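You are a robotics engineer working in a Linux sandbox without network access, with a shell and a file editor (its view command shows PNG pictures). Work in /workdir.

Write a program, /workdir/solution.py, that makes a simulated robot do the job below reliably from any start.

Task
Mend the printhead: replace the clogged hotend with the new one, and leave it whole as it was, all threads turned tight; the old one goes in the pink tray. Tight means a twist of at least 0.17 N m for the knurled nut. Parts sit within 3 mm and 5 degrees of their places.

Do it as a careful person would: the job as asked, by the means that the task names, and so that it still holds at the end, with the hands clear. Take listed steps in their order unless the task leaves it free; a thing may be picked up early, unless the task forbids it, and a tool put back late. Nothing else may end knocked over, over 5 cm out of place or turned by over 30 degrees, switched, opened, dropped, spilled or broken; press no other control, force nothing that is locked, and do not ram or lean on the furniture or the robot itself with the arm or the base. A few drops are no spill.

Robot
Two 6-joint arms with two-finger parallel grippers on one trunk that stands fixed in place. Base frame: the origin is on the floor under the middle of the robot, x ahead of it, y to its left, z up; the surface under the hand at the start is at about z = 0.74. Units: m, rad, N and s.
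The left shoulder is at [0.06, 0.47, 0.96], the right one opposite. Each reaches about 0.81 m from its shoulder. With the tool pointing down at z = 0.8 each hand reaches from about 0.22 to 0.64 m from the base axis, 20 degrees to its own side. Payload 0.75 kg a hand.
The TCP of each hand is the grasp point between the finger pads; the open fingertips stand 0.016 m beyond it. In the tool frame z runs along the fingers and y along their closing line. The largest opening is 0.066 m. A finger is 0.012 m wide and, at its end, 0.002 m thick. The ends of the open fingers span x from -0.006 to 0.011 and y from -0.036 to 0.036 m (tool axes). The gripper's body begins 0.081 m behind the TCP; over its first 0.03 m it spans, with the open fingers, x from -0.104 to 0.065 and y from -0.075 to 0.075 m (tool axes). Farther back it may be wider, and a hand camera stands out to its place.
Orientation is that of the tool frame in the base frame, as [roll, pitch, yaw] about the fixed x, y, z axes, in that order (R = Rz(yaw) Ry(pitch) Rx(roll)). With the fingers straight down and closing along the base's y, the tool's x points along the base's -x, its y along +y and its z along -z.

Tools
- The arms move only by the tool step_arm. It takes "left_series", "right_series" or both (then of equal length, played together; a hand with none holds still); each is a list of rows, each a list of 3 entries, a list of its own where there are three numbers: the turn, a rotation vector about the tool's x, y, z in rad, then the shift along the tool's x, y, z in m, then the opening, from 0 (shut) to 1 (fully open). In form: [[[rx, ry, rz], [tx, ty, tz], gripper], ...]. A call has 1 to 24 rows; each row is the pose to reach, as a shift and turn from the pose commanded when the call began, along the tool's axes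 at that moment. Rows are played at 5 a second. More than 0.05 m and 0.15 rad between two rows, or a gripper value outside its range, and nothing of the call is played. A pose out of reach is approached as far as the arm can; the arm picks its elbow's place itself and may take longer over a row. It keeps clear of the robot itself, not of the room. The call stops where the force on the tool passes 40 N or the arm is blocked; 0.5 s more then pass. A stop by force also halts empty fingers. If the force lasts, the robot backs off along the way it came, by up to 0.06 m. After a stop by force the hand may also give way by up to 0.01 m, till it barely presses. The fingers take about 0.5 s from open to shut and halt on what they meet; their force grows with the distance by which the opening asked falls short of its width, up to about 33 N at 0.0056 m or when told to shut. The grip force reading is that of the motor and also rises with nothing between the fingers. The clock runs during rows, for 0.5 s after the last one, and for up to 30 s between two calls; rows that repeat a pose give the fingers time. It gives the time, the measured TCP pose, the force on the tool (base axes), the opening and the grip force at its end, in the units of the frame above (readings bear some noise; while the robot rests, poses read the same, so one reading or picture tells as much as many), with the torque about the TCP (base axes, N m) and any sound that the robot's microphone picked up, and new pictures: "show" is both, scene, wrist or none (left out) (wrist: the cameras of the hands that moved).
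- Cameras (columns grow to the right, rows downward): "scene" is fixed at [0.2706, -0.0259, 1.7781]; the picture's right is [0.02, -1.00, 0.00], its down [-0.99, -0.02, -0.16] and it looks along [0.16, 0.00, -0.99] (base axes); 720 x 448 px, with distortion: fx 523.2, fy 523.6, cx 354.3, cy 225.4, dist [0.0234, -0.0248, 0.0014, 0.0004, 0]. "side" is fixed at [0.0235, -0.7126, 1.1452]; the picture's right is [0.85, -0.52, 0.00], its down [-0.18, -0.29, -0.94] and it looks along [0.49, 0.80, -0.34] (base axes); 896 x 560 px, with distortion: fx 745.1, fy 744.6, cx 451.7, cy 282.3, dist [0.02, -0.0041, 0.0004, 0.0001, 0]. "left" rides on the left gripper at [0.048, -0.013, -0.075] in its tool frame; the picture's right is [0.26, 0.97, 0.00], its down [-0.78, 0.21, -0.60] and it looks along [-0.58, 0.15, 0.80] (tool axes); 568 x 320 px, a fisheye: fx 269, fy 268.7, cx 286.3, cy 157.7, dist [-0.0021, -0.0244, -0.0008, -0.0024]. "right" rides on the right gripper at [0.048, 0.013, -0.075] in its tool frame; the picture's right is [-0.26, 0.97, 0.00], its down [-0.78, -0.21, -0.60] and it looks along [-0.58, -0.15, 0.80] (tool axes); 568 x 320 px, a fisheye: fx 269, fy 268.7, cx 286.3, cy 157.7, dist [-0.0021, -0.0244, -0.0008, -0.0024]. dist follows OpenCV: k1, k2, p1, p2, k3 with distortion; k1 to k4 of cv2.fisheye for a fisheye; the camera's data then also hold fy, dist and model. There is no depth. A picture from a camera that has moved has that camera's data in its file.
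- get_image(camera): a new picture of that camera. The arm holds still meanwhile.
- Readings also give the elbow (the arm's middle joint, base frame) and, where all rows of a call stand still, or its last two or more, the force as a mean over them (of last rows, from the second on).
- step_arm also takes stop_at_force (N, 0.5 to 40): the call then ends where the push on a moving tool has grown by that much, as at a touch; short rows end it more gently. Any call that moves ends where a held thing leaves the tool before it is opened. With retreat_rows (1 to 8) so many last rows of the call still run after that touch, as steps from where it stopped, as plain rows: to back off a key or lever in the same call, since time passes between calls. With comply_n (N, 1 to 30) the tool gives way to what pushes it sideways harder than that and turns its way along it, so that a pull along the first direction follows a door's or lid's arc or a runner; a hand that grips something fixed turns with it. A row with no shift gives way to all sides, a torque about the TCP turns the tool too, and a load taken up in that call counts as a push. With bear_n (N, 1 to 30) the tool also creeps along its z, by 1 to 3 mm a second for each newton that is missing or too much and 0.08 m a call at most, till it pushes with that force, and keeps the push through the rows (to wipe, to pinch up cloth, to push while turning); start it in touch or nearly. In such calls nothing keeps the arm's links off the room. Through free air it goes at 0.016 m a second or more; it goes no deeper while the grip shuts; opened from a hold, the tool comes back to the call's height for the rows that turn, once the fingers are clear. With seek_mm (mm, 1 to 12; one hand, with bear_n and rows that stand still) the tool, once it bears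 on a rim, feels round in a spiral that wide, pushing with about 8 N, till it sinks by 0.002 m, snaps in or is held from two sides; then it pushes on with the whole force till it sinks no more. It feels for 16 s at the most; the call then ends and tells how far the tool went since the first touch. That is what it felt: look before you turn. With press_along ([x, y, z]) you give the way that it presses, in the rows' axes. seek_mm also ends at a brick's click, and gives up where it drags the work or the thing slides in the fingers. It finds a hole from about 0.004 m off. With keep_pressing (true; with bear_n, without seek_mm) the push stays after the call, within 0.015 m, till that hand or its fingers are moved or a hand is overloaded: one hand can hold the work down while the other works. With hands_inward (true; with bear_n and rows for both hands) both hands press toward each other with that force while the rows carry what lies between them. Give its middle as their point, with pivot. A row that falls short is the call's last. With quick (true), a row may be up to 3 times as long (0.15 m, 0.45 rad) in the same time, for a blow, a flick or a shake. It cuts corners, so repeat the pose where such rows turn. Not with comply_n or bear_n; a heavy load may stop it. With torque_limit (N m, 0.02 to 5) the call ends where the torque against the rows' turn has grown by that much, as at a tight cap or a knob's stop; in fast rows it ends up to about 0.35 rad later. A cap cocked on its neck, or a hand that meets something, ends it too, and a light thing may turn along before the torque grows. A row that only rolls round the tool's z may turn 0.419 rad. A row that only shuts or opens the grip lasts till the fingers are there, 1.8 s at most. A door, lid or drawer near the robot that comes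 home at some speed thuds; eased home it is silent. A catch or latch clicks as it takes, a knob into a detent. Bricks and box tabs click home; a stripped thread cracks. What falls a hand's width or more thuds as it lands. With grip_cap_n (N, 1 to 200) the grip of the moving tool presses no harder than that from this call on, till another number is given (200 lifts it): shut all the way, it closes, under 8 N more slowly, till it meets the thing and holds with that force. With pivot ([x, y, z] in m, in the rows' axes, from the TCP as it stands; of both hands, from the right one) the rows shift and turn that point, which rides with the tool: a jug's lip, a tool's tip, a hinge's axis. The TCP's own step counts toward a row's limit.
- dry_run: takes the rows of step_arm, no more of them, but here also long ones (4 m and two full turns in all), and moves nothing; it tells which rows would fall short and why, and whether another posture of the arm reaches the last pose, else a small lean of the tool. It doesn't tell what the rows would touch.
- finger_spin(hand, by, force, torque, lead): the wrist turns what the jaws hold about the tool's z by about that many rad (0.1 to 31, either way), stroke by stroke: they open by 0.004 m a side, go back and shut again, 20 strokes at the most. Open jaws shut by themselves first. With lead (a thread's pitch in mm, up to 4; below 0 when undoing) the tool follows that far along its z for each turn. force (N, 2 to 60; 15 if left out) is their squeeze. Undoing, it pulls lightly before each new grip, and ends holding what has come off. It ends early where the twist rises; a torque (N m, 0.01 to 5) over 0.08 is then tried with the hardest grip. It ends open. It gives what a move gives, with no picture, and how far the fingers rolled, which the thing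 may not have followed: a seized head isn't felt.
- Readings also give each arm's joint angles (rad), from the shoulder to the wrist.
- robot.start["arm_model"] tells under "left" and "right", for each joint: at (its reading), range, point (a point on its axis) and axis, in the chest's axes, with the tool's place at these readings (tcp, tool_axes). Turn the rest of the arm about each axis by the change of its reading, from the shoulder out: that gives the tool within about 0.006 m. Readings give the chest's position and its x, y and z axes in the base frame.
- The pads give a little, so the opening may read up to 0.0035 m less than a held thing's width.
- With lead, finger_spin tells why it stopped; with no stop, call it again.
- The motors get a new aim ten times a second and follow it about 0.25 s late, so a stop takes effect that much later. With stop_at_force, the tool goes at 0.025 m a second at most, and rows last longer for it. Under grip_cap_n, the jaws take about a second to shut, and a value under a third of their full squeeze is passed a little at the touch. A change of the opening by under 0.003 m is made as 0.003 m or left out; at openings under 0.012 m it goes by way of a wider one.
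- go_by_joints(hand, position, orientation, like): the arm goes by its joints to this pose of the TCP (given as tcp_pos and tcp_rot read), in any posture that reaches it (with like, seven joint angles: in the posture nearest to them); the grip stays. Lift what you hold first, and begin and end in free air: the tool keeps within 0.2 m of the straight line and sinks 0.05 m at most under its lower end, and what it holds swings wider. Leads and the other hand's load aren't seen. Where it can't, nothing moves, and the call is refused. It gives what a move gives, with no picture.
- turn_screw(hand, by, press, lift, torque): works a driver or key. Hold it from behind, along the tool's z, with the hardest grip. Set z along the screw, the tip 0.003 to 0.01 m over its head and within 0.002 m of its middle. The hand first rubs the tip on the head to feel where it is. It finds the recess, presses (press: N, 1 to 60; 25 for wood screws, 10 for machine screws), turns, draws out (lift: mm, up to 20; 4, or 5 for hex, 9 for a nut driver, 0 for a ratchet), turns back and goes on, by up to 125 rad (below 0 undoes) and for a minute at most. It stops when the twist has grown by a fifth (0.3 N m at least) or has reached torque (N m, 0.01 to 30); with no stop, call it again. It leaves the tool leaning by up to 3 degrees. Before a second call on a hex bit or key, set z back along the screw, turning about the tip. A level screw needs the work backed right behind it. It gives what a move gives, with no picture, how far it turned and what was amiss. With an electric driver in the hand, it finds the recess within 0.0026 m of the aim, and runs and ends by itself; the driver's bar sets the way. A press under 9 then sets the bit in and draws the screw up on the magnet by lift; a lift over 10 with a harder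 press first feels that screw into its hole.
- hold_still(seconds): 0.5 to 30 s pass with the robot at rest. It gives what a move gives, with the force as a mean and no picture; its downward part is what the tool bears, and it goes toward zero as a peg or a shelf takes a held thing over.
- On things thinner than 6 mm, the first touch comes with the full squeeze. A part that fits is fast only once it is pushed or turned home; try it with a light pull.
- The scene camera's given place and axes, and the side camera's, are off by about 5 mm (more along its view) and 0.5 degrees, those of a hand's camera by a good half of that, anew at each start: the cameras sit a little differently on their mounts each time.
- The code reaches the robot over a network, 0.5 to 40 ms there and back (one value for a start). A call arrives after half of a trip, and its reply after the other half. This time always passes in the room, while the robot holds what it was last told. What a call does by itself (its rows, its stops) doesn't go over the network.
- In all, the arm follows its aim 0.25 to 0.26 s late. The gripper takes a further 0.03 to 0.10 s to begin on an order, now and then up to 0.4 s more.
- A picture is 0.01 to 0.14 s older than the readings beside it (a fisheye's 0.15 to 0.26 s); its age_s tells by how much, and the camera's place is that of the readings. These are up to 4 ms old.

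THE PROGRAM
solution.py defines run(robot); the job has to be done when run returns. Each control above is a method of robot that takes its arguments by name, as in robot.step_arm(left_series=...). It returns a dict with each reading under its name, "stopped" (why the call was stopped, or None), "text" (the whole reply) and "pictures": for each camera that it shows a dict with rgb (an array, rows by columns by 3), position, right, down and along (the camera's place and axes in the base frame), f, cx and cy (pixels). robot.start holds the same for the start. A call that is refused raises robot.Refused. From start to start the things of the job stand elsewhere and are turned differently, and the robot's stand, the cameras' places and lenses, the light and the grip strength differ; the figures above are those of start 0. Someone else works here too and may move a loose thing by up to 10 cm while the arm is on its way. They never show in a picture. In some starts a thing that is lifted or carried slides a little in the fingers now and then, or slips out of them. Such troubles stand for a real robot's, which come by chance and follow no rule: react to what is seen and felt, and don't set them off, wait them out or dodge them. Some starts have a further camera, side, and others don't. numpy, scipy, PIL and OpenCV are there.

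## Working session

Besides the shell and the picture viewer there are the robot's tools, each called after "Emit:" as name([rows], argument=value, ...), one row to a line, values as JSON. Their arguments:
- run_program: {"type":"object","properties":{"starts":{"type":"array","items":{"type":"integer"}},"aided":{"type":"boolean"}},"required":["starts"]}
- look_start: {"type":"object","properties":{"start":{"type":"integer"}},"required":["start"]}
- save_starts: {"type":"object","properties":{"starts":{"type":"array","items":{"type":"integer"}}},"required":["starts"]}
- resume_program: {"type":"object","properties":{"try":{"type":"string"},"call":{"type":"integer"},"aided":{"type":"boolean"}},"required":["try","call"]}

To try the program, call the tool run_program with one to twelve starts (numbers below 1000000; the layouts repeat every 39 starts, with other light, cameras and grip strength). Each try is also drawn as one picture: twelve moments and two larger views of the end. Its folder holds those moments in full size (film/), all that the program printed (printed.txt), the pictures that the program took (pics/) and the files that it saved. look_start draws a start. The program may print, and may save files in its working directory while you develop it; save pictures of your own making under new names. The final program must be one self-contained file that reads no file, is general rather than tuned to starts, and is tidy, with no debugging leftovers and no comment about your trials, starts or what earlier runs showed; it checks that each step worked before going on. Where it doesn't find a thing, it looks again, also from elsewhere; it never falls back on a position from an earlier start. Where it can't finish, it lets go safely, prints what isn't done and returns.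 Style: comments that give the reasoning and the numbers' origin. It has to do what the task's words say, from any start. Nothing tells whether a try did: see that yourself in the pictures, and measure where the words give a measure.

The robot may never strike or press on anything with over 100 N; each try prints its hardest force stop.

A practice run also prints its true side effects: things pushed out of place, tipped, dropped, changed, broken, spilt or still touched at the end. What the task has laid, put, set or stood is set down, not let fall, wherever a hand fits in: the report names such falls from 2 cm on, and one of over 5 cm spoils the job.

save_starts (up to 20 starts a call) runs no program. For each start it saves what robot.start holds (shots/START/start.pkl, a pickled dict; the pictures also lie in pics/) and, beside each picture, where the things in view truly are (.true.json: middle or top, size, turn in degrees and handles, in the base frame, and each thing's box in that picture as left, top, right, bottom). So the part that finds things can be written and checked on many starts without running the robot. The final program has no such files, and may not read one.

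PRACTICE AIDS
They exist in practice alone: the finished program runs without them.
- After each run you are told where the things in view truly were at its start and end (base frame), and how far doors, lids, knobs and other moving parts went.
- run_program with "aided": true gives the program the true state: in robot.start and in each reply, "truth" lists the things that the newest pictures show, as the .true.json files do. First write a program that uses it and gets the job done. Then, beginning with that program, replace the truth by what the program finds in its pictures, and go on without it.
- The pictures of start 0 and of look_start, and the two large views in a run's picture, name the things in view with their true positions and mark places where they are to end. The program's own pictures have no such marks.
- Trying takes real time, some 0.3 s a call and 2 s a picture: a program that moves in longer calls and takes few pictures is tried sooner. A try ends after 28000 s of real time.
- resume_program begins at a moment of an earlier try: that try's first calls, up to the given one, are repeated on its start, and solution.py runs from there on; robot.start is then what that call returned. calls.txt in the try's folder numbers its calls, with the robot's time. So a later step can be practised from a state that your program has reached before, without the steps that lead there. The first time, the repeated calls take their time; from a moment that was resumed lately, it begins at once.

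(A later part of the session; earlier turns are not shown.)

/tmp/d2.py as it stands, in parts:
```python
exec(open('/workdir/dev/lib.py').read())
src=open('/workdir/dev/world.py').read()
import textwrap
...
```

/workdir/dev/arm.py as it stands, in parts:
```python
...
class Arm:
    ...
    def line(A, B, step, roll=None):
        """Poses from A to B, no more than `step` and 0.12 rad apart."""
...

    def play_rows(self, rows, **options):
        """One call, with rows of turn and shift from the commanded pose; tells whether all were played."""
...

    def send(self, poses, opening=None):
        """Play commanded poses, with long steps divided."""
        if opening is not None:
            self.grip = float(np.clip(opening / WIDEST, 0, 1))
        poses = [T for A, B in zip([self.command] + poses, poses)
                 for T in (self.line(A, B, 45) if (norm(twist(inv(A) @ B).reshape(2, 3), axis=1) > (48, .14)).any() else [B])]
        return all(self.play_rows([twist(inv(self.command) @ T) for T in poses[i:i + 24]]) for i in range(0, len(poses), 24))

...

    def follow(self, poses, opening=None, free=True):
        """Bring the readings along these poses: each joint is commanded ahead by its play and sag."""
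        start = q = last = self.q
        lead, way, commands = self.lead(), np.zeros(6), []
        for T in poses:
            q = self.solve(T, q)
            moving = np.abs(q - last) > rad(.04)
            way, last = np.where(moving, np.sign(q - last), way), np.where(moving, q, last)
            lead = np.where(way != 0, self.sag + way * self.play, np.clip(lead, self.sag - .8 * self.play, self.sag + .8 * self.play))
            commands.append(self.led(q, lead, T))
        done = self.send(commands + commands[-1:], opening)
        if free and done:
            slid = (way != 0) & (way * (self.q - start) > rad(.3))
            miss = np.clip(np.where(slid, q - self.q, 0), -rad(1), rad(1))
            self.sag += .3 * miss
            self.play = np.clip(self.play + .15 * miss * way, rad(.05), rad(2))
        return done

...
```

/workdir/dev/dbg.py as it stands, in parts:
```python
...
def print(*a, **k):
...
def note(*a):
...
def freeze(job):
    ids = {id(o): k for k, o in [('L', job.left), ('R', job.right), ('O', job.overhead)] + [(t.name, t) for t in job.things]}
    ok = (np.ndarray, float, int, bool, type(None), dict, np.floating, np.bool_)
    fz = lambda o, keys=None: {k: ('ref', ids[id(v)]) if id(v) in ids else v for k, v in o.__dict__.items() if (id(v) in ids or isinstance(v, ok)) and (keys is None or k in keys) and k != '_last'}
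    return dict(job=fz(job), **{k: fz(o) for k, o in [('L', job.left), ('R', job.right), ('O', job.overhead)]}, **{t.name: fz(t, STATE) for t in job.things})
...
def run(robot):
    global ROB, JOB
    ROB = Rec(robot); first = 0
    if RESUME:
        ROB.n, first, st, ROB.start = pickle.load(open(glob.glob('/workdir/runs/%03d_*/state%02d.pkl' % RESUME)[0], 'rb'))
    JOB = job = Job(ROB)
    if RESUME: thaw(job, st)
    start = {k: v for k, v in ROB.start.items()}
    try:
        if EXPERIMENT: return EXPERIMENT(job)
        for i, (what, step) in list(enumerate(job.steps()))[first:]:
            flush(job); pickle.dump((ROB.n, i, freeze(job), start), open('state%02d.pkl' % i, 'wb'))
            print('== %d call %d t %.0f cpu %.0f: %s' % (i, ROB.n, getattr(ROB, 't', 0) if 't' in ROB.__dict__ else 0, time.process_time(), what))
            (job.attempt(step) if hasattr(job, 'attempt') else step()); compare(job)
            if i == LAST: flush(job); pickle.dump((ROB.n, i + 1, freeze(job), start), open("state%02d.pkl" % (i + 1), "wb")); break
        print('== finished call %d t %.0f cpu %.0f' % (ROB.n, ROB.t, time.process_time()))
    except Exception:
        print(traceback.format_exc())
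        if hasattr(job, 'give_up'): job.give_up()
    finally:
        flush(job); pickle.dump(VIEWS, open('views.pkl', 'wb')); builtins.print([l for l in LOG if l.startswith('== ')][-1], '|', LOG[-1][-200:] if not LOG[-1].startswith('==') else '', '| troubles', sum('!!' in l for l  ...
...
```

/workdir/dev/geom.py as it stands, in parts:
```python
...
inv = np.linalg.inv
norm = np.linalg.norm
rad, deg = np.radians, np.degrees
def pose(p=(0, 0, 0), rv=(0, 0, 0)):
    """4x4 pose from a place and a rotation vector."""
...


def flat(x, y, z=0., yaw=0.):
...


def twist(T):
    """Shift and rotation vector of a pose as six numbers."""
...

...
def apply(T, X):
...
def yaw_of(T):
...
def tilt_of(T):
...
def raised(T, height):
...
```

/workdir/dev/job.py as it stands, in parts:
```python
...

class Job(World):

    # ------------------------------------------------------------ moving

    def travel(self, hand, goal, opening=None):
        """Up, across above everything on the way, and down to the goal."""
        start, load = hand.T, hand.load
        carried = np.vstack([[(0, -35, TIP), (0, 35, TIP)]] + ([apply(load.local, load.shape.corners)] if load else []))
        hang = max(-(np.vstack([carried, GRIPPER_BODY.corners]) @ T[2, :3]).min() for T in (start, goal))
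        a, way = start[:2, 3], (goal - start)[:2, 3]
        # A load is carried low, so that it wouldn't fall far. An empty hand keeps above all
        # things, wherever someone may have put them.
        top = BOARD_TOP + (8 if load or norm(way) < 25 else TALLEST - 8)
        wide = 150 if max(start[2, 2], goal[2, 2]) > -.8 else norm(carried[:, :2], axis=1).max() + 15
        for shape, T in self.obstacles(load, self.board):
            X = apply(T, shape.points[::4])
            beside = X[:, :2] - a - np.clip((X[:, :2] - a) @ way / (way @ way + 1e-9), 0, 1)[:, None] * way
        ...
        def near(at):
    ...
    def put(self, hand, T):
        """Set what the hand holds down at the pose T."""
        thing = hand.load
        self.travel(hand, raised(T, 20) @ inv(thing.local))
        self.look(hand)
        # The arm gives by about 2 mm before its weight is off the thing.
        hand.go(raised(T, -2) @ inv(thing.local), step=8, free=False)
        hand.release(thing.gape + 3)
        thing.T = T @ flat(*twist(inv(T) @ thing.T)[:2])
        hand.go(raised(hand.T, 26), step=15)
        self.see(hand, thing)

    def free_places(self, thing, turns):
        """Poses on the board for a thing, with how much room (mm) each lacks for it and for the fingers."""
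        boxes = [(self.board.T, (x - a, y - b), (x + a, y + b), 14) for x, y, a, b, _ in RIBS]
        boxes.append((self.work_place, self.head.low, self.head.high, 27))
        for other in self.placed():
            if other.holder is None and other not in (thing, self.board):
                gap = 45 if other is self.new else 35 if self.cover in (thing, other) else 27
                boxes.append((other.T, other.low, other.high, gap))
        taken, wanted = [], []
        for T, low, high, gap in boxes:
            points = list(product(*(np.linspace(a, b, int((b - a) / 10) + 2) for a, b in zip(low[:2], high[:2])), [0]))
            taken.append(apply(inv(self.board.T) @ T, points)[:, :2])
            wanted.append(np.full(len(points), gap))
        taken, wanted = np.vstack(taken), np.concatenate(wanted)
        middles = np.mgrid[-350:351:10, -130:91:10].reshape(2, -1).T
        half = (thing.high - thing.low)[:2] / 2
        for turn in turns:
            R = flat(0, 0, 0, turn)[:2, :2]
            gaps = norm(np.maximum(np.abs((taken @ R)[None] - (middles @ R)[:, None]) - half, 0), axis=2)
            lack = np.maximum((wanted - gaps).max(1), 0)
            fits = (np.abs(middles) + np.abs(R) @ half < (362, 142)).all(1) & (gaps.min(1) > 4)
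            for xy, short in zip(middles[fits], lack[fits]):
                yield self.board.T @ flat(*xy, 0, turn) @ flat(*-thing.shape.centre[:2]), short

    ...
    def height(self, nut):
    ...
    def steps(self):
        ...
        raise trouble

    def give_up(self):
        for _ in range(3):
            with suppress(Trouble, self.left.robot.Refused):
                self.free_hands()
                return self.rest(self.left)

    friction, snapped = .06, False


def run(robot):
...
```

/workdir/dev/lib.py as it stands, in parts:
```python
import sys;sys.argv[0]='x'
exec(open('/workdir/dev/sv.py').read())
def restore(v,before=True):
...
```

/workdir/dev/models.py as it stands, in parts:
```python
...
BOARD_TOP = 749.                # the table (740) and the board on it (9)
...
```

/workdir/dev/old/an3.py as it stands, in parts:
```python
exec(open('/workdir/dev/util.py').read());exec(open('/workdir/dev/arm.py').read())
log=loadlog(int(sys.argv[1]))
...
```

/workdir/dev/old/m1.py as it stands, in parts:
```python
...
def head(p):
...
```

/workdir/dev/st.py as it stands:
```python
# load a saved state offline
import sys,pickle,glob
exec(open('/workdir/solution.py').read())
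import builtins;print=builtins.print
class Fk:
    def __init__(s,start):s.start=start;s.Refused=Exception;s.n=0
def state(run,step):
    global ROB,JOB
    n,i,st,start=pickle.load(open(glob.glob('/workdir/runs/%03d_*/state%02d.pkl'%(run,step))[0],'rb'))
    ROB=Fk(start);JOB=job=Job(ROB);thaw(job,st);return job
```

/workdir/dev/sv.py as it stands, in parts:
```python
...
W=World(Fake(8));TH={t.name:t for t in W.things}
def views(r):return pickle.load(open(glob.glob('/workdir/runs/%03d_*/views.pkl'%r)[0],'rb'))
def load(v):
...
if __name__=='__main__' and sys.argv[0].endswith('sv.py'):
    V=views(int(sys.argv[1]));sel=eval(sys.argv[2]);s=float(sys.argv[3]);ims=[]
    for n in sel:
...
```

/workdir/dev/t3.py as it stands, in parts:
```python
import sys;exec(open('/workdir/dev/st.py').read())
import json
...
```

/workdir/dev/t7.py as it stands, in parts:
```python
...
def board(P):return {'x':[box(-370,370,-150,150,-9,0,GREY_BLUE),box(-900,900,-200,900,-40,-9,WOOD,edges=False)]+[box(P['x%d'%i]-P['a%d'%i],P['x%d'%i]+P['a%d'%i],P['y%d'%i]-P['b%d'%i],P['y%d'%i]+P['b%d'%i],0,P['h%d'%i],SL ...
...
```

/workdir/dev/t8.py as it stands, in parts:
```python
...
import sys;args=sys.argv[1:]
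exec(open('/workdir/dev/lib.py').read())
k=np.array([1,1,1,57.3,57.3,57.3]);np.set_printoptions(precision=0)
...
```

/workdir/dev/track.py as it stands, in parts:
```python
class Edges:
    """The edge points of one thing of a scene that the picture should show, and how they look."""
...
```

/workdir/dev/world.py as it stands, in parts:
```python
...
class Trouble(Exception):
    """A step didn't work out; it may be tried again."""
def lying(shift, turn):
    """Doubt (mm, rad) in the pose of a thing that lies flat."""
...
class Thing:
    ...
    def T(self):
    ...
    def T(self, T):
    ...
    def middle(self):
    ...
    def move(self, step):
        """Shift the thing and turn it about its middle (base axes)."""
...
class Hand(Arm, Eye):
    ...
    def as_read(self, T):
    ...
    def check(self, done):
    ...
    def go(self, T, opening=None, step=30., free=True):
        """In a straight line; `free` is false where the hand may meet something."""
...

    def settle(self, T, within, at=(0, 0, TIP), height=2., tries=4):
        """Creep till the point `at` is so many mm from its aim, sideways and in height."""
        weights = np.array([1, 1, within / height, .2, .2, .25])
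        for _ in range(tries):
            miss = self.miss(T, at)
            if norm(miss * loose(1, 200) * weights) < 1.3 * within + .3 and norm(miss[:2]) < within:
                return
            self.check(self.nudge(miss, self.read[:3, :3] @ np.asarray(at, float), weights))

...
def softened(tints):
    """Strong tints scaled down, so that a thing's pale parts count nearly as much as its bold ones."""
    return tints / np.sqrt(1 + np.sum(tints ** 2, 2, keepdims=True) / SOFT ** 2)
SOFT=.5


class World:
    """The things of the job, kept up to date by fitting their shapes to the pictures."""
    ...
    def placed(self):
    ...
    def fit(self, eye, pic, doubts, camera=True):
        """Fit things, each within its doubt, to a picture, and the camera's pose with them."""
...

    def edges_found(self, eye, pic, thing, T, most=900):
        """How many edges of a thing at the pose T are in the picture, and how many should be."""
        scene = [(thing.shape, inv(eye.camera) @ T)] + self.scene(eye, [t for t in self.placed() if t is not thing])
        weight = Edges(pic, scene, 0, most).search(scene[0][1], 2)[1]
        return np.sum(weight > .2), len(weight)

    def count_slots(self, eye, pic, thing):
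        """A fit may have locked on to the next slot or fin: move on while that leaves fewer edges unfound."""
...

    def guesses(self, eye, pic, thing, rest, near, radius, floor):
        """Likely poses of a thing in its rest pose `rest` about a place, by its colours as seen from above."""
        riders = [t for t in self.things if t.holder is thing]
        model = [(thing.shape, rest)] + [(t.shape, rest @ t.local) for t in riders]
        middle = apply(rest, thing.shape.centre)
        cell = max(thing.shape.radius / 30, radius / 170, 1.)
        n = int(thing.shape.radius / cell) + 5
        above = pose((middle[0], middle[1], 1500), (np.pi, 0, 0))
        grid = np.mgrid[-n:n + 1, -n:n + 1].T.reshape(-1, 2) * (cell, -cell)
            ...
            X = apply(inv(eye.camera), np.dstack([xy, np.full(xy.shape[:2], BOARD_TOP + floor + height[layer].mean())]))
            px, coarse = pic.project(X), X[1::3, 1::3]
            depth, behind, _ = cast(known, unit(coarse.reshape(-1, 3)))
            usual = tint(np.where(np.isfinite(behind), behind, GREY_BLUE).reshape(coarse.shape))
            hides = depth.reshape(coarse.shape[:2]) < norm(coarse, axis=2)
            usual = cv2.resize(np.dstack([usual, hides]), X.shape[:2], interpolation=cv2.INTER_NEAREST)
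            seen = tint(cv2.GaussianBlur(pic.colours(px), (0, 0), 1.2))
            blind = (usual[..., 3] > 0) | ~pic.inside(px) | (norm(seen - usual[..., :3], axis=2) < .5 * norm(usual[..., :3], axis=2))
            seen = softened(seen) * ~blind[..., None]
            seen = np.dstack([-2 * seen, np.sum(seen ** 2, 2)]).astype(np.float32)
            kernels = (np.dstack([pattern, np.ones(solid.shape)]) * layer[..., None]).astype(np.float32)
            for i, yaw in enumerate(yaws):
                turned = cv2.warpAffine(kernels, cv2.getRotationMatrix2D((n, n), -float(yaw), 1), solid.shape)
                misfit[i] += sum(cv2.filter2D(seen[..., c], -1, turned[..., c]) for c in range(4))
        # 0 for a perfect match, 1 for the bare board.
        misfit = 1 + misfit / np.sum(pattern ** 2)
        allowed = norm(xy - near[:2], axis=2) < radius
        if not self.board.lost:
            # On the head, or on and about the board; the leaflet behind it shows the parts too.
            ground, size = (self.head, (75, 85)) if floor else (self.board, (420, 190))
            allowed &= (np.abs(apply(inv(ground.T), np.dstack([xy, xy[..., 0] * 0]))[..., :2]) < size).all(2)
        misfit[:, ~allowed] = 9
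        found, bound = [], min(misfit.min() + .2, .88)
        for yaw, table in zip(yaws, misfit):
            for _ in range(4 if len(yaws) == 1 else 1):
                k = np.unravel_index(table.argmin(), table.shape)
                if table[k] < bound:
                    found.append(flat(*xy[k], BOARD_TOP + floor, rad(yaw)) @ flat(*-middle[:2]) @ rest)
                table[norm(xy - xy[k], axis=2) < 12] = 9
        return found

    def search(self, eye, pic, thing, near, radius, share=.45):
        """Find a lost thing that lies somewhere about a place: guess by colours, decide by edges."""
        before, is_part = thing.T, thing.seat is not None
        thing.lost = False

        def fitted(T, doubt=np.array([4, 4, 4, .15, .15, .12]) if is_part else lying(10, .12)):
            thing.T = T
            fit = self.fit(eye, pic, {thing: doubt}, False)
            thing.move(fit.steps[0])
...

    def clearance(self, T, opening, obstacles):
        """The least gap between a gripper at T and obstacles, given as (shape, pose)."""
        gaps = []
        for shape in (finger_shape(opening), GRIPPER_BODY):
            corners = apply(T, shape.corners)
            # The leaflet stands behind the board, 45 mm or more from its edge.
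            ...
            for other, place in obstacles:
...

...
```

View /workdir/v/a.png

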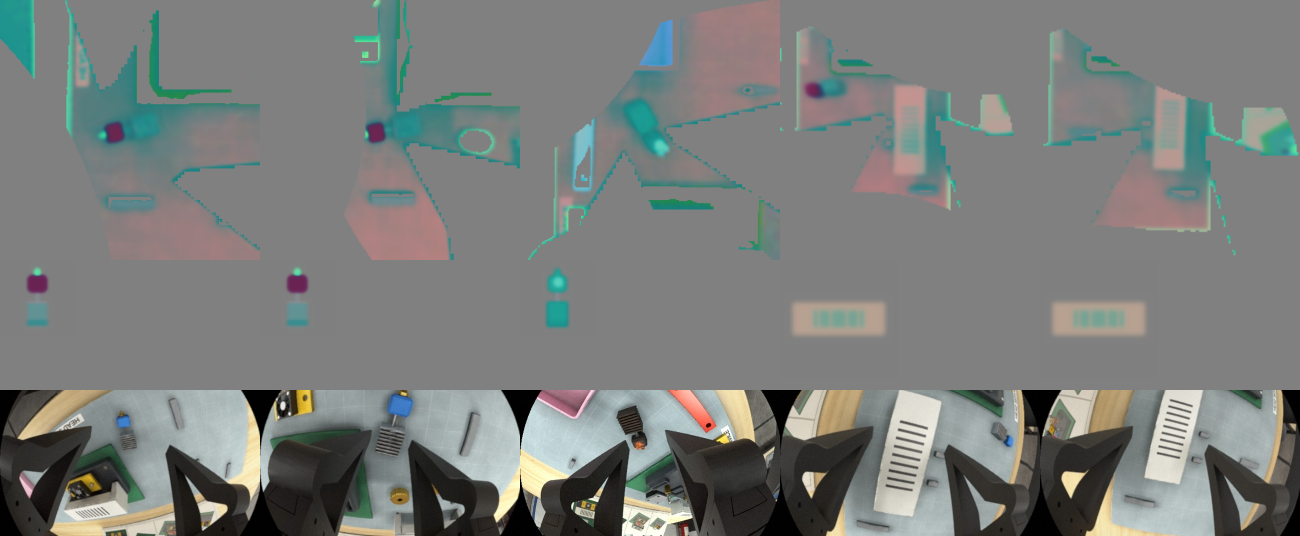

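```bash
cd /workdir; python3 - <<'E'
s=open('dev/world.py').read()
s=s.replace('''            seen = softened(seen) * ~blind[..., None]
''','''            # The hand and the head cast soft shadows: take the board's local brightness out.
            bare, shade = ~blind & (norm(seen[..., :2], axis=2) < .25), 0
            for bound in (.8, .2, .12):
                weight = (bare & (np.abs(seen[..., 2] - shade) < bound)).astype(np.float32)
                sums = cv2.GaussianBlur(np.dstack([weight * seen[..., 2], weight]).astype(np.float32), (0, 0), 10 / cell)
                shade = sums[..., 0] / (sums[..., 1] + .01)
            seen[..., 2] -= shade
            seen = softened(seen) * ~blind[..., None]
''')
open('dev/world.py','w').write(s)
E
python3 /tmp/d2.py
```

```text
26 9 new hotend 25 true yaw 261 best yaw 320 min 0.83 at true 0.92
24 311 new hotend 31 true yaw 258 best yaw 60 min 0.89 at true 0.93
24 279 clogged hotend 36 true yaw 150 best yaw 310 min 0.56 at true 0.60
26 63 cover 4 true yaw 270 best yaw 90 min 0.61 at true 0.61
25 655 cover 6 true yaw 272 best yaw 270 min 0.62 at true 0.62
```

View /workdir/v/a.png

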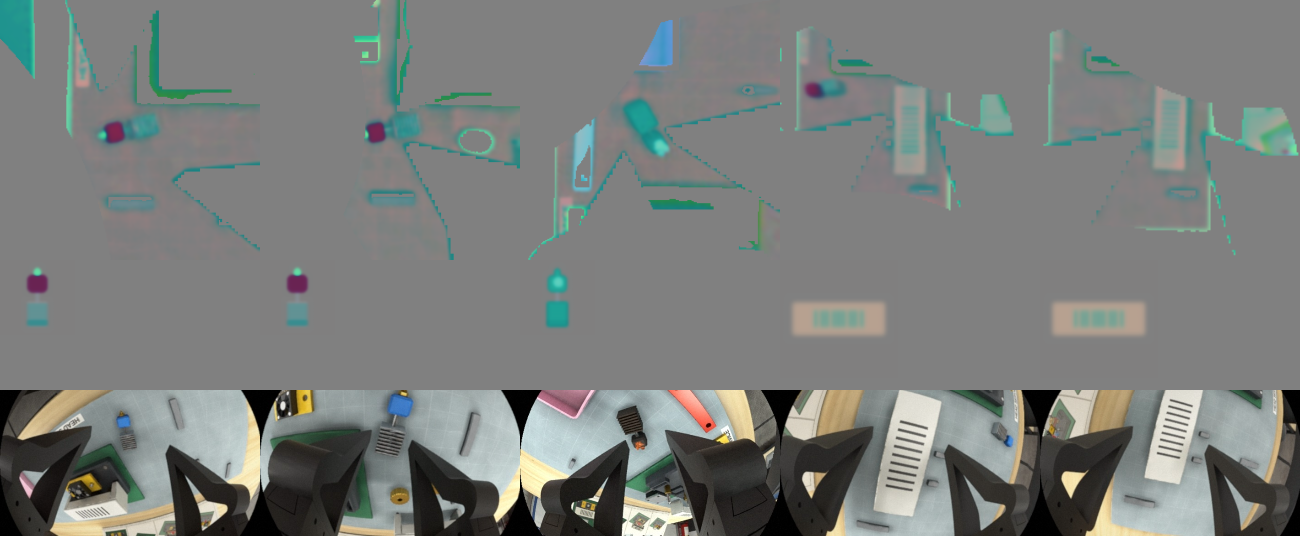

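```bash
cd /workdir; cat > /tmp/d3.py <<'E'
exec(open('/workdir/dev/lib.py').read())
src=open('/workdir/dev/world.py').read()
import textwrap
g=src[src.index('    def guesses'):src.index('    def search')].replace("            for i, yaw in enumerate(yaws):","            L.append((seen,kernels,height[layer].mean(),n))\n            for i, yaw in enumerate(yaws):")
exec(textwrap.dedent(g));World.guesses=guesses
L=[];ims=[]
v=[v for v in views(26) if v['n']==9][0];eye,pic=restore(v,False);th=W.new;th.local=W.board.T@flat(-106,-68,0,rad(-10));th.lost=False
g=W.guesses(eye,pic,th,th.rests[0],th.middle()[:3,3],100,0)
for seen,ker,h,n in L:
    t=cv2.warpAffine(ker,cv2.getRotationMatrix2D((n,n),-261.,1),ker.shape[:2]);m=seen.shape[0]//2;s=seen[m-n:m+n+1,m-n:m+n+1]
    print(h,(s*t).sum((0,1)),(t[...,:3]**2).sum())
    ims.append(np.hstack([np.clip(128-s[...,:3]*110,0,255),np.clip(128+t[...,:3]*220,0,255),np.dstack([t[...,3]*255]*3)]).astype(np.uint8))
cv2.imwrite('/workdir/v/a.png',cv2.resize(np.vstack(ims),None,fx=2.5,fy=2.5))
E
python3 /tmp/d3.py
```

```text
0.5590672126469354 [ -3.36 -19.31  -6.89  54.91] 10.497309
15.03862843327974 [-22.82 -79.73 -40.7   85.61] 70.58964
```

View /workdir/v/a.png

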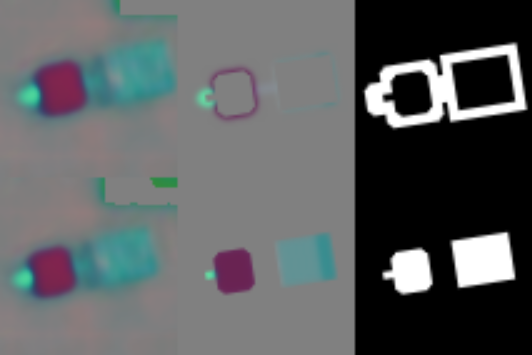

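```bash
cd /workdir; cat > /tmp/d4.py <<'E'
exec(open('/workdir/dev/lib.py').read())
k=np.array([1,1,1,57.3,57.3,57.3]);np.set_printoptions(precision=1)
for r,n,name in [(26,9,'new hotend'),(24,311,'new hotend'),(24,279,'clogged hotend'),(26,63,'cover'),(25,655,'cover')]:
    V=views(r);v=[v for v in V if v['n']==n][0];eye,pic=restore(v,False);th=TH[name]
    if (r,n)==(26,9):th.local=W.board.T@flat(-107,-69,0,rad(-12));th.lost=False
    T0=th.T;g=W.guesses(eye,pic,th,th.rests[0],th.middle()[:3,3],100,0);print(r,n,name)
    for T in g[:8]:
        f,e=W.edges_found(eye,pic,th,T,250);th.T=T;fit=W.fit(eye,pic,{th:lying(4,.12)},False);th.move(fit.steps[0])
        print('  ',(twist(inv(T0)@T)*k)[[0,1,5]],f,e,'->',(twist(inv(T0)@th.T)*k)[[0,1,5]],'%.2f'%fit.share[0],fit.count)
E
python3 /tmp/d4.py
```

```text
26 9 new hotend
   [-28.  -38.6 101.4] 63 382 -> [-30.2 -38.3  99.2] 0.15 [103]
   [-25.4 -44.7 111.4] 40 377 -> [-29.8 -40.  102.3] 0.14 [92]
   [-22.4 -49.5 121.4] 42 342 -> [-27.4 -46.3 113.7] 0.14 [91]
   [ -1.8 -63.2 171.4] 81 292 -> [  1.7 -65.5 178.5] 0.32 [163]
   [   4.5  -61.6 -178.6] 55 299 -> [   2.8  -65.5 -179.6] 0.31 [164]
   [  10.   -61.9 -168.6] 48 340 -> [   3.7  -65.5 -177.9] 0.30 [163]
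   [  15.2  -60.6 -158.6] 50 376 -> [   9.5  -65.2 -168.2] 0.20 [119]
   [  22.6  -55.8 -138.6] 38 384 -> [  24.1  -60.4 -140.4] 0.11 [79]
24 311 new hotend
   [-31.5 -38.4 101.7] 64 296 -> [-32.6 -38.9 100.1] 0.19 [94]
   [-28.8 -44.5 111.7] 63 349 -> [-32.5 -40.  101.8] 0.18 [93]
   [-26.9 -49.5 121.7] 69 365 -> [-32.4 -41.  103.6] 0.14 [72]
   [-23.7 -52.9 131.7] 67 325 -> [-23.4 -54.8 136.1] 0.18 [58]
   [-19.9 -57.  141.7] 85 288 -> [-11.7 -64.4 160.5] 0.29 [68]
   [-15.9 -59.6 151.7] 84 266 -> [ -2.4 -66.1 175.9] 0.77 [181]
   [-10.4 -62.6 161.7] 94 240 -> [ -1.8 -66.1 176.9] 0.79 [186]
   [ -4.9 -64.  171.7] 103 232 -> [ -1.5 -66.1 177.5] 0.78 [182]
24 279 clogged hotend
   [  -0.3    2.7 -150. ] 219 468 -> [  -1.7   -0.8 -155.6] 0.26 [206]
   [   0.4    3.4 -140. ] 178 468 -> [  -3.5   -1.4 -148.9] 0.22 [177]
   [   0.6    4.5 -130. ] 148 495 -> [  -3.4   -2.7 -134.6] 0.20 [172]
   [   0.6    3.4 -120. ] 153 483 -> [  -1.1   -1.3 -122. ] 0.16 [130]
   [   0.1    2.6 -110. ] 144 459 -> [   0.2    0.6 -113.4] 0.19 [158]
   [   0.1    2.6 -100. ] 126 468 -> [  0.4  -0.8 -99.2] 0.16 [131]
   [ -0.8   1.1 -90. ] 103 465 -> [  0.7  -1.5 -88.1] 0.18 [151]
   [ -0.4   0.7 -80. ] 143 441 -> [  0.9  -1.  -85.5] 0.18 [151]
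26 63 cover
   [ -2.3   0.  169.6] 103 518 -> [  -0.   -0. -180.] 0.99 [925]
   [ -2.3   0.  179.6] 196 525 -> [  -0.   -0. -180.] 0.99 [925]
   [ -2.3   0.  -10.4] 100 518 -> [-0. -0.  0.] 0.99 [925]
   [-2.3  0.  -0.4] 197 525 -> [-0. -0.  0.] 0.99 [925]
25 655 cover
   [  4.5  -2.5 167.8] 86 516 -> [  7.5   0.  180. ] 1.00 [857]
   [  6.7  -2.5 177.8] 359 523 -> [  7.5   0.  180. ] 1.00 [857]
   [   6.8   -0.3 -172.3] 255 526 -> [  7.5   0.  180. ] 1.00 [857]
   [  4.5  -2.5 -12.2] 84 516 -> [ 7.5  0.  -0. ] 1.00 [857]
   [ 6.7 -2.5 -2.2] 359 523 -> [ 7.5  0.  -0. ] 1.00 [857]
   [ 6.8 -0.3  7.8] 243 526 -> [ 7.5  0.  -0. ] 1.00 [857]
```

```bash
cd /workdir; python3 - <<'E'
s=open('dev/world.py').read()
s=s.replace('''/ SOFT ** 2)
SOFT=.5
''','''/ .5 ** 2)
''')
a=s.index("        found, bound = [], min(misfit.min()");b=s.index("    def clearance")
s=s[:a]+'''        found, bound = [], min(misfit.min() + .25, .9)
        while misfit.min() < bound and len(found) < 5:
            i, *k = np.unravel_index(misfit.argmin(), misfit.shape)
            found.append(flat(*xy[tuple(k)], BOARD_TOP + floor, rad(yaws[i])) @ flat(*-middle[:2]) @ rest)
            alike = np.abs((yaws - yaws[i] + 180) % 360 - 180) < 35
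            misfit[alike[:, None, None] & (norm(xy - xy[tuple(k)], axis=2) < .6 * thing.shape.radius)] = 9
        return found

    def search(self, eye, pic, thing, near, radius, share=.45):
        """Find a lost thing that lies somewhere about a place: guess by colours, decide by edges."""
        before, close = thing.T, thing.seat is not None and eye is not self.overhead
        others = [t for t in self.placed() if t.seat is not None and t is not thing] * close
        thing.lost = False

        def fitted(T, doubt):
            thing.T = T
            fit = self.fit(eye, pic, {thing: doubt}, False)
            thing.move(fit.steps[0])
            valid = fit.count[0] >= 25 and all(norm((t.middle() - thing.middle())[:3, 3]) > 8 for t in others)
            return fit.count[0] * fit.share[0] ** 2 * valid, fit.share[0], thing.T

        def best(fits):
            return max(fits, key=lambda f: f[0], default=(0, 0, before))
        starts, floors = [], [0]
        if close and norm(near[:2] - self.head.T[:2, 3]) < 110:
            # It may have fallen back onto its guides, or onto the head's block or the parts on it.
            starts, floors = [self.head.T @ raised(thing.seat, z) for z in np.linspace(0, thing.entry, 3)], [0, 8, 28, 48]
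        for rest, floor in product(thing.rests, floors):
            starts += self.guesses(eye, pic, thing, rest, near, radius, floor)
        fits = sorted((fitted(T, lying(4 if close else 10, .12)) for T in starts), key=lambda f: -f[0])
        result = best(fits)
        if close and fits:
            # It may lean on something; that has to fit clearly better than lying level.
            free = np.array([4, 4, 4, .15, .15, .12])
            leaning = best(fitted(T, free) for _, _, T in fits[:4])
            about = pose(apply(leaning[2], thing.shape.centre))
            leans = [about @ pose((0, 0, 3), .3 * np.array([np.cos(a), np.sin(a), 0])) @ inv(about) for a in rad(np.arange(0, 360, 60))]
            leaning = best([leaning] + [fitted(D @ leaning[2], free) for D in leans])
            if leaning[0] > 1.2 * result[0]:
                result = leaning
        if not result[0] or result[1] < share:
            thing.T, thing.lost = before, True
            return False
        thing.T = result[2]
        self.count_slots(eye, pic, thing)
        # What looks the same from both ends is taken to have turned the least.
        if thing in (self.cover, self.duct, self.bar, *self.nuts) and abs(yaw_of(inv(before) @ thing.T)) > np.pi / 2:
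            thing.T = thing.T @ flat(0, 0, 0, np.pi) if tilt_of(thing.T) < 1 else thing.T
        note('found', thing.name, result[1], twist(inv(self.board.T) @ thing.T))
        return True

'''+s[b:]
s=s.replace('''    def edges_found(self, eye, pic, thing, T, most=900):''','''    def edges_found(self, eye, pic, thing, T):''').replace("Edges(pic, scene, 0, most).search","Edges(pic, scene, 0).search")
open('dev/world.py','w').write(s)
E
time dev/par t8.py "[22,23,24,25,26]"
```

```text
22 133 new hotend 0.98 True [ 2. -4. -6. -8. -7.  0.] 6.2s
24 430 fan duct 0.82 True [ 0. -5. -3. -2. -0. -0.] 5.9s
25 487 right nut 1.00 True [ 1.  2. -2.  7.  0.  0.] 0.4s
25 655 cover 0.90 True [ 8.  0.  0.  0. -0. -0.] 1.3s
bad 4 of 23
22 133 fan duct 0.99 True [-0. -5. -4. -3.  0. -0.] 1.5s
22 158 fan duct 1.00 True [-2. -6. -4.  1.  0. -0.] 1.8s
22 189 fan duct 1.00 True [-2. -5. -4.  0. -0. -0.] 1.8s
22 220 fan duct 1.00 True [-2. -6. -4. -1. -0. -0.] 5.9s
22 245 fan duct 1.00 True [-1. -5. -3. -3. -0.  1.] 6.1s
24 465 fan duct 0.81 True [ 1. -5. -3. -2.  0. -0.] 6.1s
26 160 fan duct 1.00 True [-2. -3. -4.  3.  0. -0.] 6.1s
bad 7 of 22
real	1m4.997s
user	2m3.993s
sys	0m0.739s
```

```bash
cd /workdir; python3 - <<'E'
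s=open('dev/world.py').read()
s=s.replace('''            if leaning[0] > 1.2 * result[0]:
                result = leaning
''','''            sunk = BOARD_TOP - apply(leaning[2], thing.shape.corners)[:, 2].min()
            if sunk > 1:
                sight = (leaning[2] - eye.camera)[:3, 3]
                leaning = fitted(pose(sight / sight[2] * sunk) @ leaning[2], free * (.3, .3, 0, .2, .2, .2))
            if leaning[0] > 1.2 * result[0]:
                result = leaning
''')
open('dev/world.py','w').write(s)

s=open('dev/job.py').read()
s=s.replace('''        # The arm gives by about 2 mm before its weight is off the thing.
        hand.go(raised(T, -2) @ inv(thing.local), step=8, free=False)
        hand.release''','''        # The arm gives by about 2 mm before its weight is off the thing.
        hand.touch_down(raised(T, -2) @ inv(thing.local))
        if (thing.T - T)[2, 3] > 4:
            self.blocked.append(thing.T)
            raise Trouble('something lies where the %s was to go' % thing.name)
        hand.release''')
s=s.replace('''        boxes.append((self.work_place, self.head.low, self.head.high, 27))
''','''        boxes.append((self.work_place, self.head.low, self.head.high, 27))
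        boxes += [(T, (-30, -30), (30, 30), 45) for T in self.blocked]
''')
s=s.replace('''class Job(World):
''','''class Job(World):

    def __init__(self, robot):
        super().__init__(robot)
        self.first_place = self.work_place = self.head.T     # of the head
        self.blocked = []           # places on the board where something unknown was felt
        self.friction = .06         # N m, in the left wrist's twist reading
        self.snapped = False        # whether the cover was heard to snap in
''',1)
s=s.replace('''
    friction, snapped = .06, False
''','')
open('dev/job.py','w').write(s)

s=open('dev/arm.py').read()
s=s.replace("def send(self, poses, opening=None):","def send(self, poses, opening=None, **options):")
s=s.replace("return all(self.play_rows([twist(inv(self.command) @ T) for T in poses[i:i + 24]]) for i in range(0, len(poses), 24))",
"return all(self.play_rows([twist(inv(self.command) @ T) for T in poses[i:i + 24]], **options)\n                   for i in range(0, len(poses), 24))")
s=s.replace("def follow(self, poses, opening=None, free=True):","def follow(self, poses, opening=None, free=True, **options):")
s=s.replace("self.send(commands + commands[-1:], opening)","self.send(commands + commands[-1:], opening, **options)")
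open('dev/arm.py','w').write(s)

s=open('dev/world.py').read()
s=s.replace('''    def settle(self, T, within''','''    def touch_down(self, T):
        """Toward T, but no farther than to a touch. The joints' friction reads as up to 15 N."""
        self.follow(self.line(self.read, self.as_read(T), 5), free=False, stop_at_force=16)
        self.check(True)

    def settle(self, T, within''')
open('dev/world.py','w').write(s)
s=open('dev/dbg.py').read()
s=s.replace("ok = (np.ndarray,","ok = (np.ndarray, list,").replace("and k != '_last'}","and k not in ('_last', 'things', 'parts', 'nuts')}")
open('dev/dbg.py','w').write(s)
E
time dev/par t8.py "[22,24,26]" duct; dev/build "LAST=1"
```

```text
bad 0 of 8
bad 0 of 7
real	0m21.839s
user	0m42.301s
sys	0m0.375s
```

Emit:
run_program(starts=[0,20,21,4], aided=true)

```text
start 0: the program ran to its end; ended at 64 s after 36 calls; force stops 0; side effects: none; picture: runs/027_start0/film.png
truly, at the start (base frame, m): printhead middle [0.484, 0.057, 0.781], turned -91.0 degrees; new hotend middle [0.511, 0.248, 0.76], turned 171.0 degrees; clamp bar middle [0.479, 0.057, 0.798], turned -91.0 degrees; fan duct middle [0.436, 0.057, 0.801], turned -91.0 degrees; head cover middle [0.479, 0.057, 0.802], turned -91.0 degrees; clogged hotend middle [0.461, 0.057, 0.785], turned -91.0 degrees; pink tray top [0.394, -0.212, 0.753], turned -91.0 degrees; scrap tray middle [0.394, -0.212, 0.759], turned -91.0 degrees; print head kit board middle [0.479, 0.057, 0.748], turned -91.0 degrees
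truly, at the end (base frame, m): printhead middle [0.484, 0.057, 0.781], turned -91.0 degrees; new hotend middle [0.561, 0.262, 0.757], turned 134.0 degrees; clamp bar middle [0.479, 0.057, 0.798], turned -91.0 degrees; fan duct middle [0.436, 0.057, 0.801], turned -91.0 degrees; head cover middle [0.479, 0.057, 0.802], turned -91.0 degrees; clogged hotend middle [0.461, 0.057, 0.785], turned -91.0 degrees; pink tray top [0.394, -0.212, 0.753], turned -91.0 degrees; print head kit board middle [0.479, 0.057, 0.748], turned -91.0 degrees; print head leaflet middle [0.783, 0.17, 0.873], turned -86.0 degrees; scrap tray middle [0.394, -0.212, 0.759], turned -91.0 degrees
== finished call 36 t 64 cpu 24 |  | troubles 0

start 20: the program ran to its end; ended at 22 s after 9 calls; force stops 0; side effects: none; picture: runs/027_start20/film.png
truly, at the start (base frame, m): printhead middle [0.424, 0.036, 0.781], turned -87.0 degrees; new hotend middle [0.46, 0.206, 0.761], turned 162.0 degrees; fan duct middle [0.376, 0.033, 0.801], turned -87.0 degrees; head cover middle [0.419, 0.035, 0.802], turned -87.0 degrees; clogged hotend middle [0.401, 0.034, 0.785], turned -87.0 degrees; pink tray top [0.353, -0.239, 0.753], turned -87.0 degrees; print head kit board middle [0.419, 0.035, 0.748], turned -87.0 degrees; scrap tray middle [0.353, -0.239, 0.759], turned -87.0 degrees; print head leaflet middle [0.737, 0.039, 0.873], turned -100.0 degrees
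truly, at the end (base frame, m): printhead middle [0.424, 0.036, 0.781], turned -87.0 degrees; new hotend middle [0.46, 0.206, 0.761], turned 162.0 degrees; fan duct middle [0.376, 0.033, 0.801], turned -87.0 degrees; head cover middle [0.419, 0.035, 0.802], turned -87.0 degrees; clogged hotend middle [0.401, 0.034, 0.785], turned -87.0 degrees; pink tray top [0.353, -0.239, 0.753], turned -87.0 degrees; print head kit board middle [0.419, 0.035, 0.748], turned -87.0 degrees; print head leaflet middle [0.737, 0.039, 0.873], turned -100.0 degrees; scrap tray middle [0.353, -0.239, 0.759], turned -87.0 degrees
== finished call 9 t 22 cpu 16 |  | troubles 0

start 21: the program ran to its end; ended at 22 s after 9 calls; force stops 0; side effects: none; picture: runs/027_start21/film.png
truly, at the start (base frame, m): printhead middle [0.41, 0.023, 0.781], turned -90.0 degrees; new hotend middle [0.319, 0.201, 0.763], turned -11.0 degrees; fan duct middle [0.362, 0.023, 0.801], turned -90.0 degrees; head cover middle [0.405, 0.023, 0.802], turned -90.0 degrees; clogged hotend middle [0.387, 0.023, 0.785], turned -90.0 degrees; pink tray top [0.324, -0.247, 0.753], turned -90.0 degrees; scrap tray middle [0.324, -0.247, 0.759], turned -90.0 degrees; print head kit board middle [0.405, 0.023, 0.748], turned -90.0 degrees
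truly, at the end (base frame, m): printhead middle [0.41, 0.023, 0.781], turned -90.0 degrees; new hotend middle [0.319, 0.201, 0.763], turned -11.0 degrees; fan duct middle [0.362, 0.023, 0.801], turned -90.0 degrees; head cover middle [0.405, 0.023, 0.802], turned -90.0 degrees; clogged hotend middle [0.387, 0.023, 0.785], turned -90.0 degrees; pink tray top [0.324, -0.247, 0.753], turned -90.0 degrees; print head kit board middle [0.405, 0.023, 0.748], turned -90.0 degrees; scrap tray middle [0.324, -0.247, 0.759], turned -90.0 degrees; print head leaflet middle [0.735, 0.057, 0.873], turned -85.0 degrees
== finished call 9 t 22 cpu 16 |  | troubles 0

start 4: the program ran to its end; ended at 37 s after 13 calls; force stops 0; side effects: none; picture: runs/027_start4/film.png
truly, at the start (base frame, m): printhead middle [0.452, 0.132, 0.781], turned -91.0 degrees; new hotend middle [0.458, 0.348, 0.762], turned 101.0 degrees; clamp bar middle [0.447, 0.133, 0.798], turned -91.0 degrees; fan duct middle [0.404, 0.133, 0.801], turned -91.0 degrees; head cover middle [0.447, 0.133, 0.802], turned -91.0 degrees; clogged hotend middle [0.429, 0.133, 0.785], turned -91.0 degrees; pink tray top [0.361, -0.136, 0.753], turned -91.0 degrees; scrap tray middle [0.361, -0.136, 0.759], turned -91.0 degrees; print head kit board middle [0.447, 0.133, 0.748], turned -91.0 degrees; print head leaflet middle [0.763, 0.246, 0.873], turned -87.0 degrees
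truly, at the end (base frame, m): printhead middle [0.452, 0.132, 0.781], turned -91.0 degrees; new hotend middle [0.458, 0.348, 0.762], turned 101.0 degrees; clamp bar middle [0.447, 0.133, 0.798], turned -91.0 degrees; fan duct middle [0.404, 0.133, 0.801], turned -91.0 degrees; head cover middle [0.447, 0.133, 0.802], turned -91.0 degrees; clogged hotend middle [0.429, 0.133, 0.785], turned -91.0 degrees; pink tray top [0.361, -0.136, 0.753], turned -91.0 degrees; print head kit board middle [0.447, 0.133, 0.748], turned -91.0 degrees; print head leaflet middle [0.763, 0.246, 0.873], turned -87.0 degrees; scrap tray middle [0.361, -0.136, 0.759], turned -91.0 degrees
== finished call 13 t 37 cpu 28 |  | troubles 0
```

```bash
cd /workdir; for d in $(ls -d runs/* | tail -4); do echo $d; stat -c '%w %y' $d/log.txt $d/film.png | cut -c12-19,48-55; cut -c1-200 $d/log.txt; done
```

```text
runs/027_start0
22:41:2022:42:39
22:42:4400:00:00
  0 mount left 0.84 [ 0.6  0.7 -3.2]
  0 mount right 0.87 [ 0.6 -1.5  8. ]
== 0 call 0 t 0 cpu 0: find the printhead
  3 found printhead 0.79 [482.1  45.3   0.    0.    0.  -90.8]
    4 s head 0.94/998 [ 3.3  2.3  0.   0.  -0.  -0.2] brd 0.92/1136 [ 3.5  1.6  0.   0.  -0.   0.1] | cam 12.5 0.1 w 0.92 m 372
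  4 found tray 0.95 [ 269.7  -80.     0.     0.    -0.  -179.9]
  4 found new hotend 0.52 [-188.1   47.     0.    -0.    -0.   -13.6]
   truth new hotend [-191.4   28.7   11. ] 262/90; clamp bar [ 0.1  0.  49. ] 0/0; fan duct [  0.8 -43.   52. ] 0/0; head cover [ 0.1  0.  53. ] 0/0; clogged hotend [  0.4 -18.   36. ] 0/0; scrap tray
== 1 call 4 t 6 cpu 9: find the new hotend
    6 l tray 0.84/62 new 0.62/280 [ 1.1  2.1 -0.  -0.   0.  -0.2] cov 0.96/906 duct 0.92/598 old 1.00/12 brd 0.90/396 head 0.84/570 | cam 8.2 2.4 w 0.86 m 912
    9 l cov 1.00/33 duct 0.86/125 old 1.00/8 brd 0.91/203 head 0.89/248 [-1.3 -3.7  0.   0.   0.  -0. ] | cam 4.0 0.4 w 0.87 m 508
  9 found new hotend 0.90 [-198.    47.1   10.9    6.8   89.8   -6.8]
  9 seat new hotend [-199.5   46.9  -17.1    6.6   89.8   -6.6]
    12 l new 0.90/559 [ 0.8 -0.2  0.6  4.9  0.   0.9] brd 0.93/220 | cam 1.7 0.9 w 0.89 m 365
    14 l new 0.91/302 [-0.  -0.5  0.2 -1.6 -0.3 -0.4] brd 0.87/174 | cam 0.4 0.1 w 0.86 m 333
  18 settle 4 [ 1.2  1.4 -2.  -1.6 -0.6 -0.5] [ 0.5 -0.4 -0.2 -0.6 -0.5  0.1]
    20 l new 0.91/266 [ 0.3 -0.1 -0.  -2.1  0.  -0. ] brd 0.89/153 | cam 0.3 0.1 w 0.87 m 319
  21 settle 1 [-1.3 -0.3 -0.7 -2.  -0.  -0.1] [-0.7 -0.5  0.1 -2.1 -0.1 -0. ]
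    24 l new 0.91/293 brd 0.88/162 | cam 0.4 0.2 w 0.87 m 325
  24 place new hotend 0.42 [-195.8   68.4   18.4  161.7   67.2  -19.6]
    29 l cov 0.89/34 duct 0.65/20 old 0.74/45 new 0.52/187 [ 0.9 -1.1 -0.9  0.6 -0.6 -0.9] brd 0.84/152 head 0.60/264 | cam 1.2 1.5 w 0.62 m 421
    36 l cov 0.84/65 brd 0.91/207 head 0.85/289 [ 1.3 -1.2  0.   0.  -0.   0.6] | cam 0.5 0.7 w 0.84 m 407
  36 found new hotend 0.90 [-194.8   65.2    0.     0.    -0.  -135.6]
  36 seat new hotend [-195.7   67.4  -28.    -0.    -0.  -136.2]
   truth new hotend [-206.3   78.4    8. ] 225/0; print head kit board [ 0.1  0.  -1. ] 0/0
== finished call 36 t 64 cpu 24
runs/027_start20
22:41:2022:42:01
22:42:0600:00:00
  0 mount left 0.88 [ 1.4  0.  -1.7]
  0 mount right 0.91 [2.1 1.1 1. ]
== 0 call 0 t 0 cpu 0: find the printhead
  3 found printhead 0.79 [415.   38.4   0.    0.    0.  -87.2]
    4 s head 0.92/884 [-2.6 -2.  -0.   0.   0.   0.2] brd 0.92/1138 [-3.2 -1.   0.  -0.   0.   0.1] | cam 2.3 0.1 w 0.91 m 369
  4 found tray 0.87 [270.9 -77.4   0.    0.    0.    0.2]
  4 slot new hotend 2
  4 found new hotend 0.54 [-151.6   42.2    0.     0.     0.  -114. ]
   truth new hotend [-167.9   49.8   12. ] 249/27; fan duct [  0.5 -43.1  52. ] 0/0; head cover [ 0.7 -0.  53. ] 0/0; clogged hotend [  0.8 -18.1  36. ] 0/0; scrap tray [270.9 -80.3  10. ] 0/0
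== 1 call 4 t 6 cpu 9: find the new hotend
    6 l new 0.60/177 [ 0.8  2.2 -0.   0.   0.  -0. ] cov 0.95/961 duct 0.85/490 old 1.00/13 brd 0.87/320 head 0.88/646 | cam 8.7 6.1 w 0.86 m 830
    9 l cov 0.95/40 duct 0.70/115 brd 0.88/238 head 0.89/255 [-0.2 -2.   0.   0.  -0.  -0.1] | cam 2.9 0.9 w 0.83 m 473
  9 found new hotend 0.98 [-153.4   39.2    6.4  -25.2  -17.2 -108.5]
  9 seat new hotend [-155.7   39.2  -21.6  -25.2  -17.2 -108.5]
   truth print head kit board [ 0.7 -0.  -1. ] 0/0
== finished call 9 t 22 cpu 16
runs/027_start21
22:41:2122:42:01
22:42:0500:00:00
  0 mount left 0.87 [-1.4  3.5  1.6]
  0 mount right 0.93 [ 1.4 -0.8  1.6]
== 0 call 0 t 0 cpu 0: find the printhead
  3 found printhead 0.76 [404.5  21.8   0.    0.    0.  -90.9]
    4 s head 0.89/926 [1.2 0.9 0.  0.  0.  0.4] brd 0.97/1205 | cam 5.7 0.1 w 0.93 m 373
  4 found tray 0.96 [267.2 -79.6   0.   -0.    0.  180. ]
  4 slot new hotend 1
  4 slot new hotend 1
  4 found new hotend 0.50 [-137.3  -90.     0.     0.    -0.   -93.1]
   truth new hotend [-178.  -86.   14.] 79/0; fan duct [ -0. -43.  52.] 0/0; head cover [ 0.  0. 53.] 0/0; clogged hotend [ -0. -18.  36.] 0/0; scrap tray [270. -81.  10.] 0/0
== 1 call 4 t 6 cpu 9: find the new hotend
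    6 l cov 0.94/943 duct 0.93/584 old 0.64/9 brd 0.88/395 head 0.90/675 | cam 3.8 2.8 w 0.91 m 737
    9 l cov 0.87/238 duct 0.86/334 old 0.45/46 brd 0.81/378 head 0.85/285 [-0.1 -4.6  0.  -0.  -0.   0.2] | cam 4.8 0.4 w 0.80 m 696
  9 found new hotend 0.94 [-195.5  -85.1    8.6    2.8   -1.6   79.2]
  9 seat new hotend [-197.5  -85.5  -19.4    2.8   -1.6   79.2]
   truth print head kit board [ 0.  0. -1.] 0/0
== finished call 9 t 22 cpu 16
runs/027_start4
22:41:1922:42:19
22:42:2400:00:00
  0 mount left 0.89 [-0.2 -0.8  4.5]
  0 mount right 0.89 [ 0.3 -2.9 -7.4]
== 0 call 0 t 0 cpu 0: find the printhead
  3 found printhead 0.79 [439.  140.2   0.    0.    0.  -91.3]
    4 s head 0.91/946 [-1.6 -0.9  0.  -0.  -0.  -0. ] brd 0.95/1155 [-2.2 -0.4  0.   0.  -0.   0.2] | cam 4.7 0.1 w 0.92 m 371
  4 found tray 0.98 [270.  -78.3   0.   -0.    0.  179.3]
  4 slot new hotend 1
  4 found new hotend 0.47 [-252.1   20.2    0.    -0.     0.    94.9]
   truth new hotend [-216.1    7.2   13. ] 192/9; clamp bar [-0.9 -0.  49. ] 0/0; fan duct [ -0.2 -43.   52. ] 0/0; head cover [-0.9 -0.  53. ] 0/0; clogged hotend [ -0.6 -18.   36. ] 0/0; scrap tray 
== 1 call 4 t 6 cpu 9: find the new hotend
    6 l tray 0.29/8 new 0.21/112 [-0.   2.7  0.   0.   0.   0.3] cov 0.59/558 duct 0.31/194 old 0.16/3 brd 0.84/392 head 0.37/287 [-0.9 16.9  0.  -0.   0.   0.5] | cam 13.3 4.2 w 0.45 m 446
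    6 l tray 0.24/5 new 0.19/108 [0.5 4.  0.  0.  0.  0.5] cov 0.58/548 duct 0.31/190 old 0.06/1 brd 0.89/411 head 0.37/288 [-0.5 21.   0.   0.  -0.   0.3] | cam 16.4 3.7 w 0.45 m 448
    6 l tray 0.24/5 new 0.17/95 [ 0.4  4.1  0.  -0.   0.   0. ] cov 1.00/997 duct 0.93/437 old 0.71/12 brd 0.92/426 head 0.90/742 | cam 9.5 3.4 w 0.81 m 777
    9 l cov 0.95/61 duct 1.00/8 brd 0.89/185 head 0.86/156 [-0.5 -1.5  0.   0.  -0.   0.1] | cam 3.9 1.8 w 0.85 m 364
    11 s head 0.92/962 brd 0.89/1079 | cam 1.4 0.1 w 0.90 m 362
  11 slot new hotend 2
  11 found new hotend 0.43 [-181.7   23.9    0.     0.    -0.   -88.3]
    13 l cov 0.92/77 duct 0.88/69 old 0.93/13 brd 0.90/166 head 0.91/191 | cam 0.9 0.0 w 0.88 m 468
  13 found new hotend 0.79 [-207.1  -10.6   10.6   73.4   22.8 -157.3]
  13 seat new hotend [-209.8   -9.3  -17.4   73.5   22.7 -157.4]
   truth 
== finished call 13 t 37 cpu 28
```

```bash
cd /workdir; python3 - <<'E'
s=open('dev/sv.py').read()
s=s.replace("def views(r):return pickle.load(open(glob.glob('/workdir/runs/%03d_*/views.pkl'%r)[0],'rb'))","def folder(r):return '/workdir/runs/%03d_start%d'%r if isinstance(r,tuple) else glob.glob('/workdir/runs/%03d_*'%r)[0]\ndef views(r):return pickle.load(open(folder(r)+'/views.pkl','rb'))")
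s=s.replace("V=views(int(sys.argv[1]))","V=views(eval(sys.argv[1]))")
open('dev/sv.py','w').write(s)
s=open('dev/dbg.py').read()
s=s.replace("glob.glob('/workdir/runs/%03d_*/state%02d.pkl' % RESUME)[0]","'/workdir/runs/%03d_start%d/state%02d.pkl' % RESUME")
open('dev/dbg.py','w').write(s)
s=open('dev/st.py').read()
s=s.replace("def state(run,step):","def state(run,st_,step):").replace("glob.glob('/workdir/runs/%03d_*/state%02d.pkl'%(run,step))[0]","'/workdir/runs/%03d_start%d/state%02d.pkl'%(run,st_,step)")
open('dev/st.py','w').write(s)
E
python3 dev/sv.py 27,4 "[9,13]" 1.2 2
```

```text
(no output)
```

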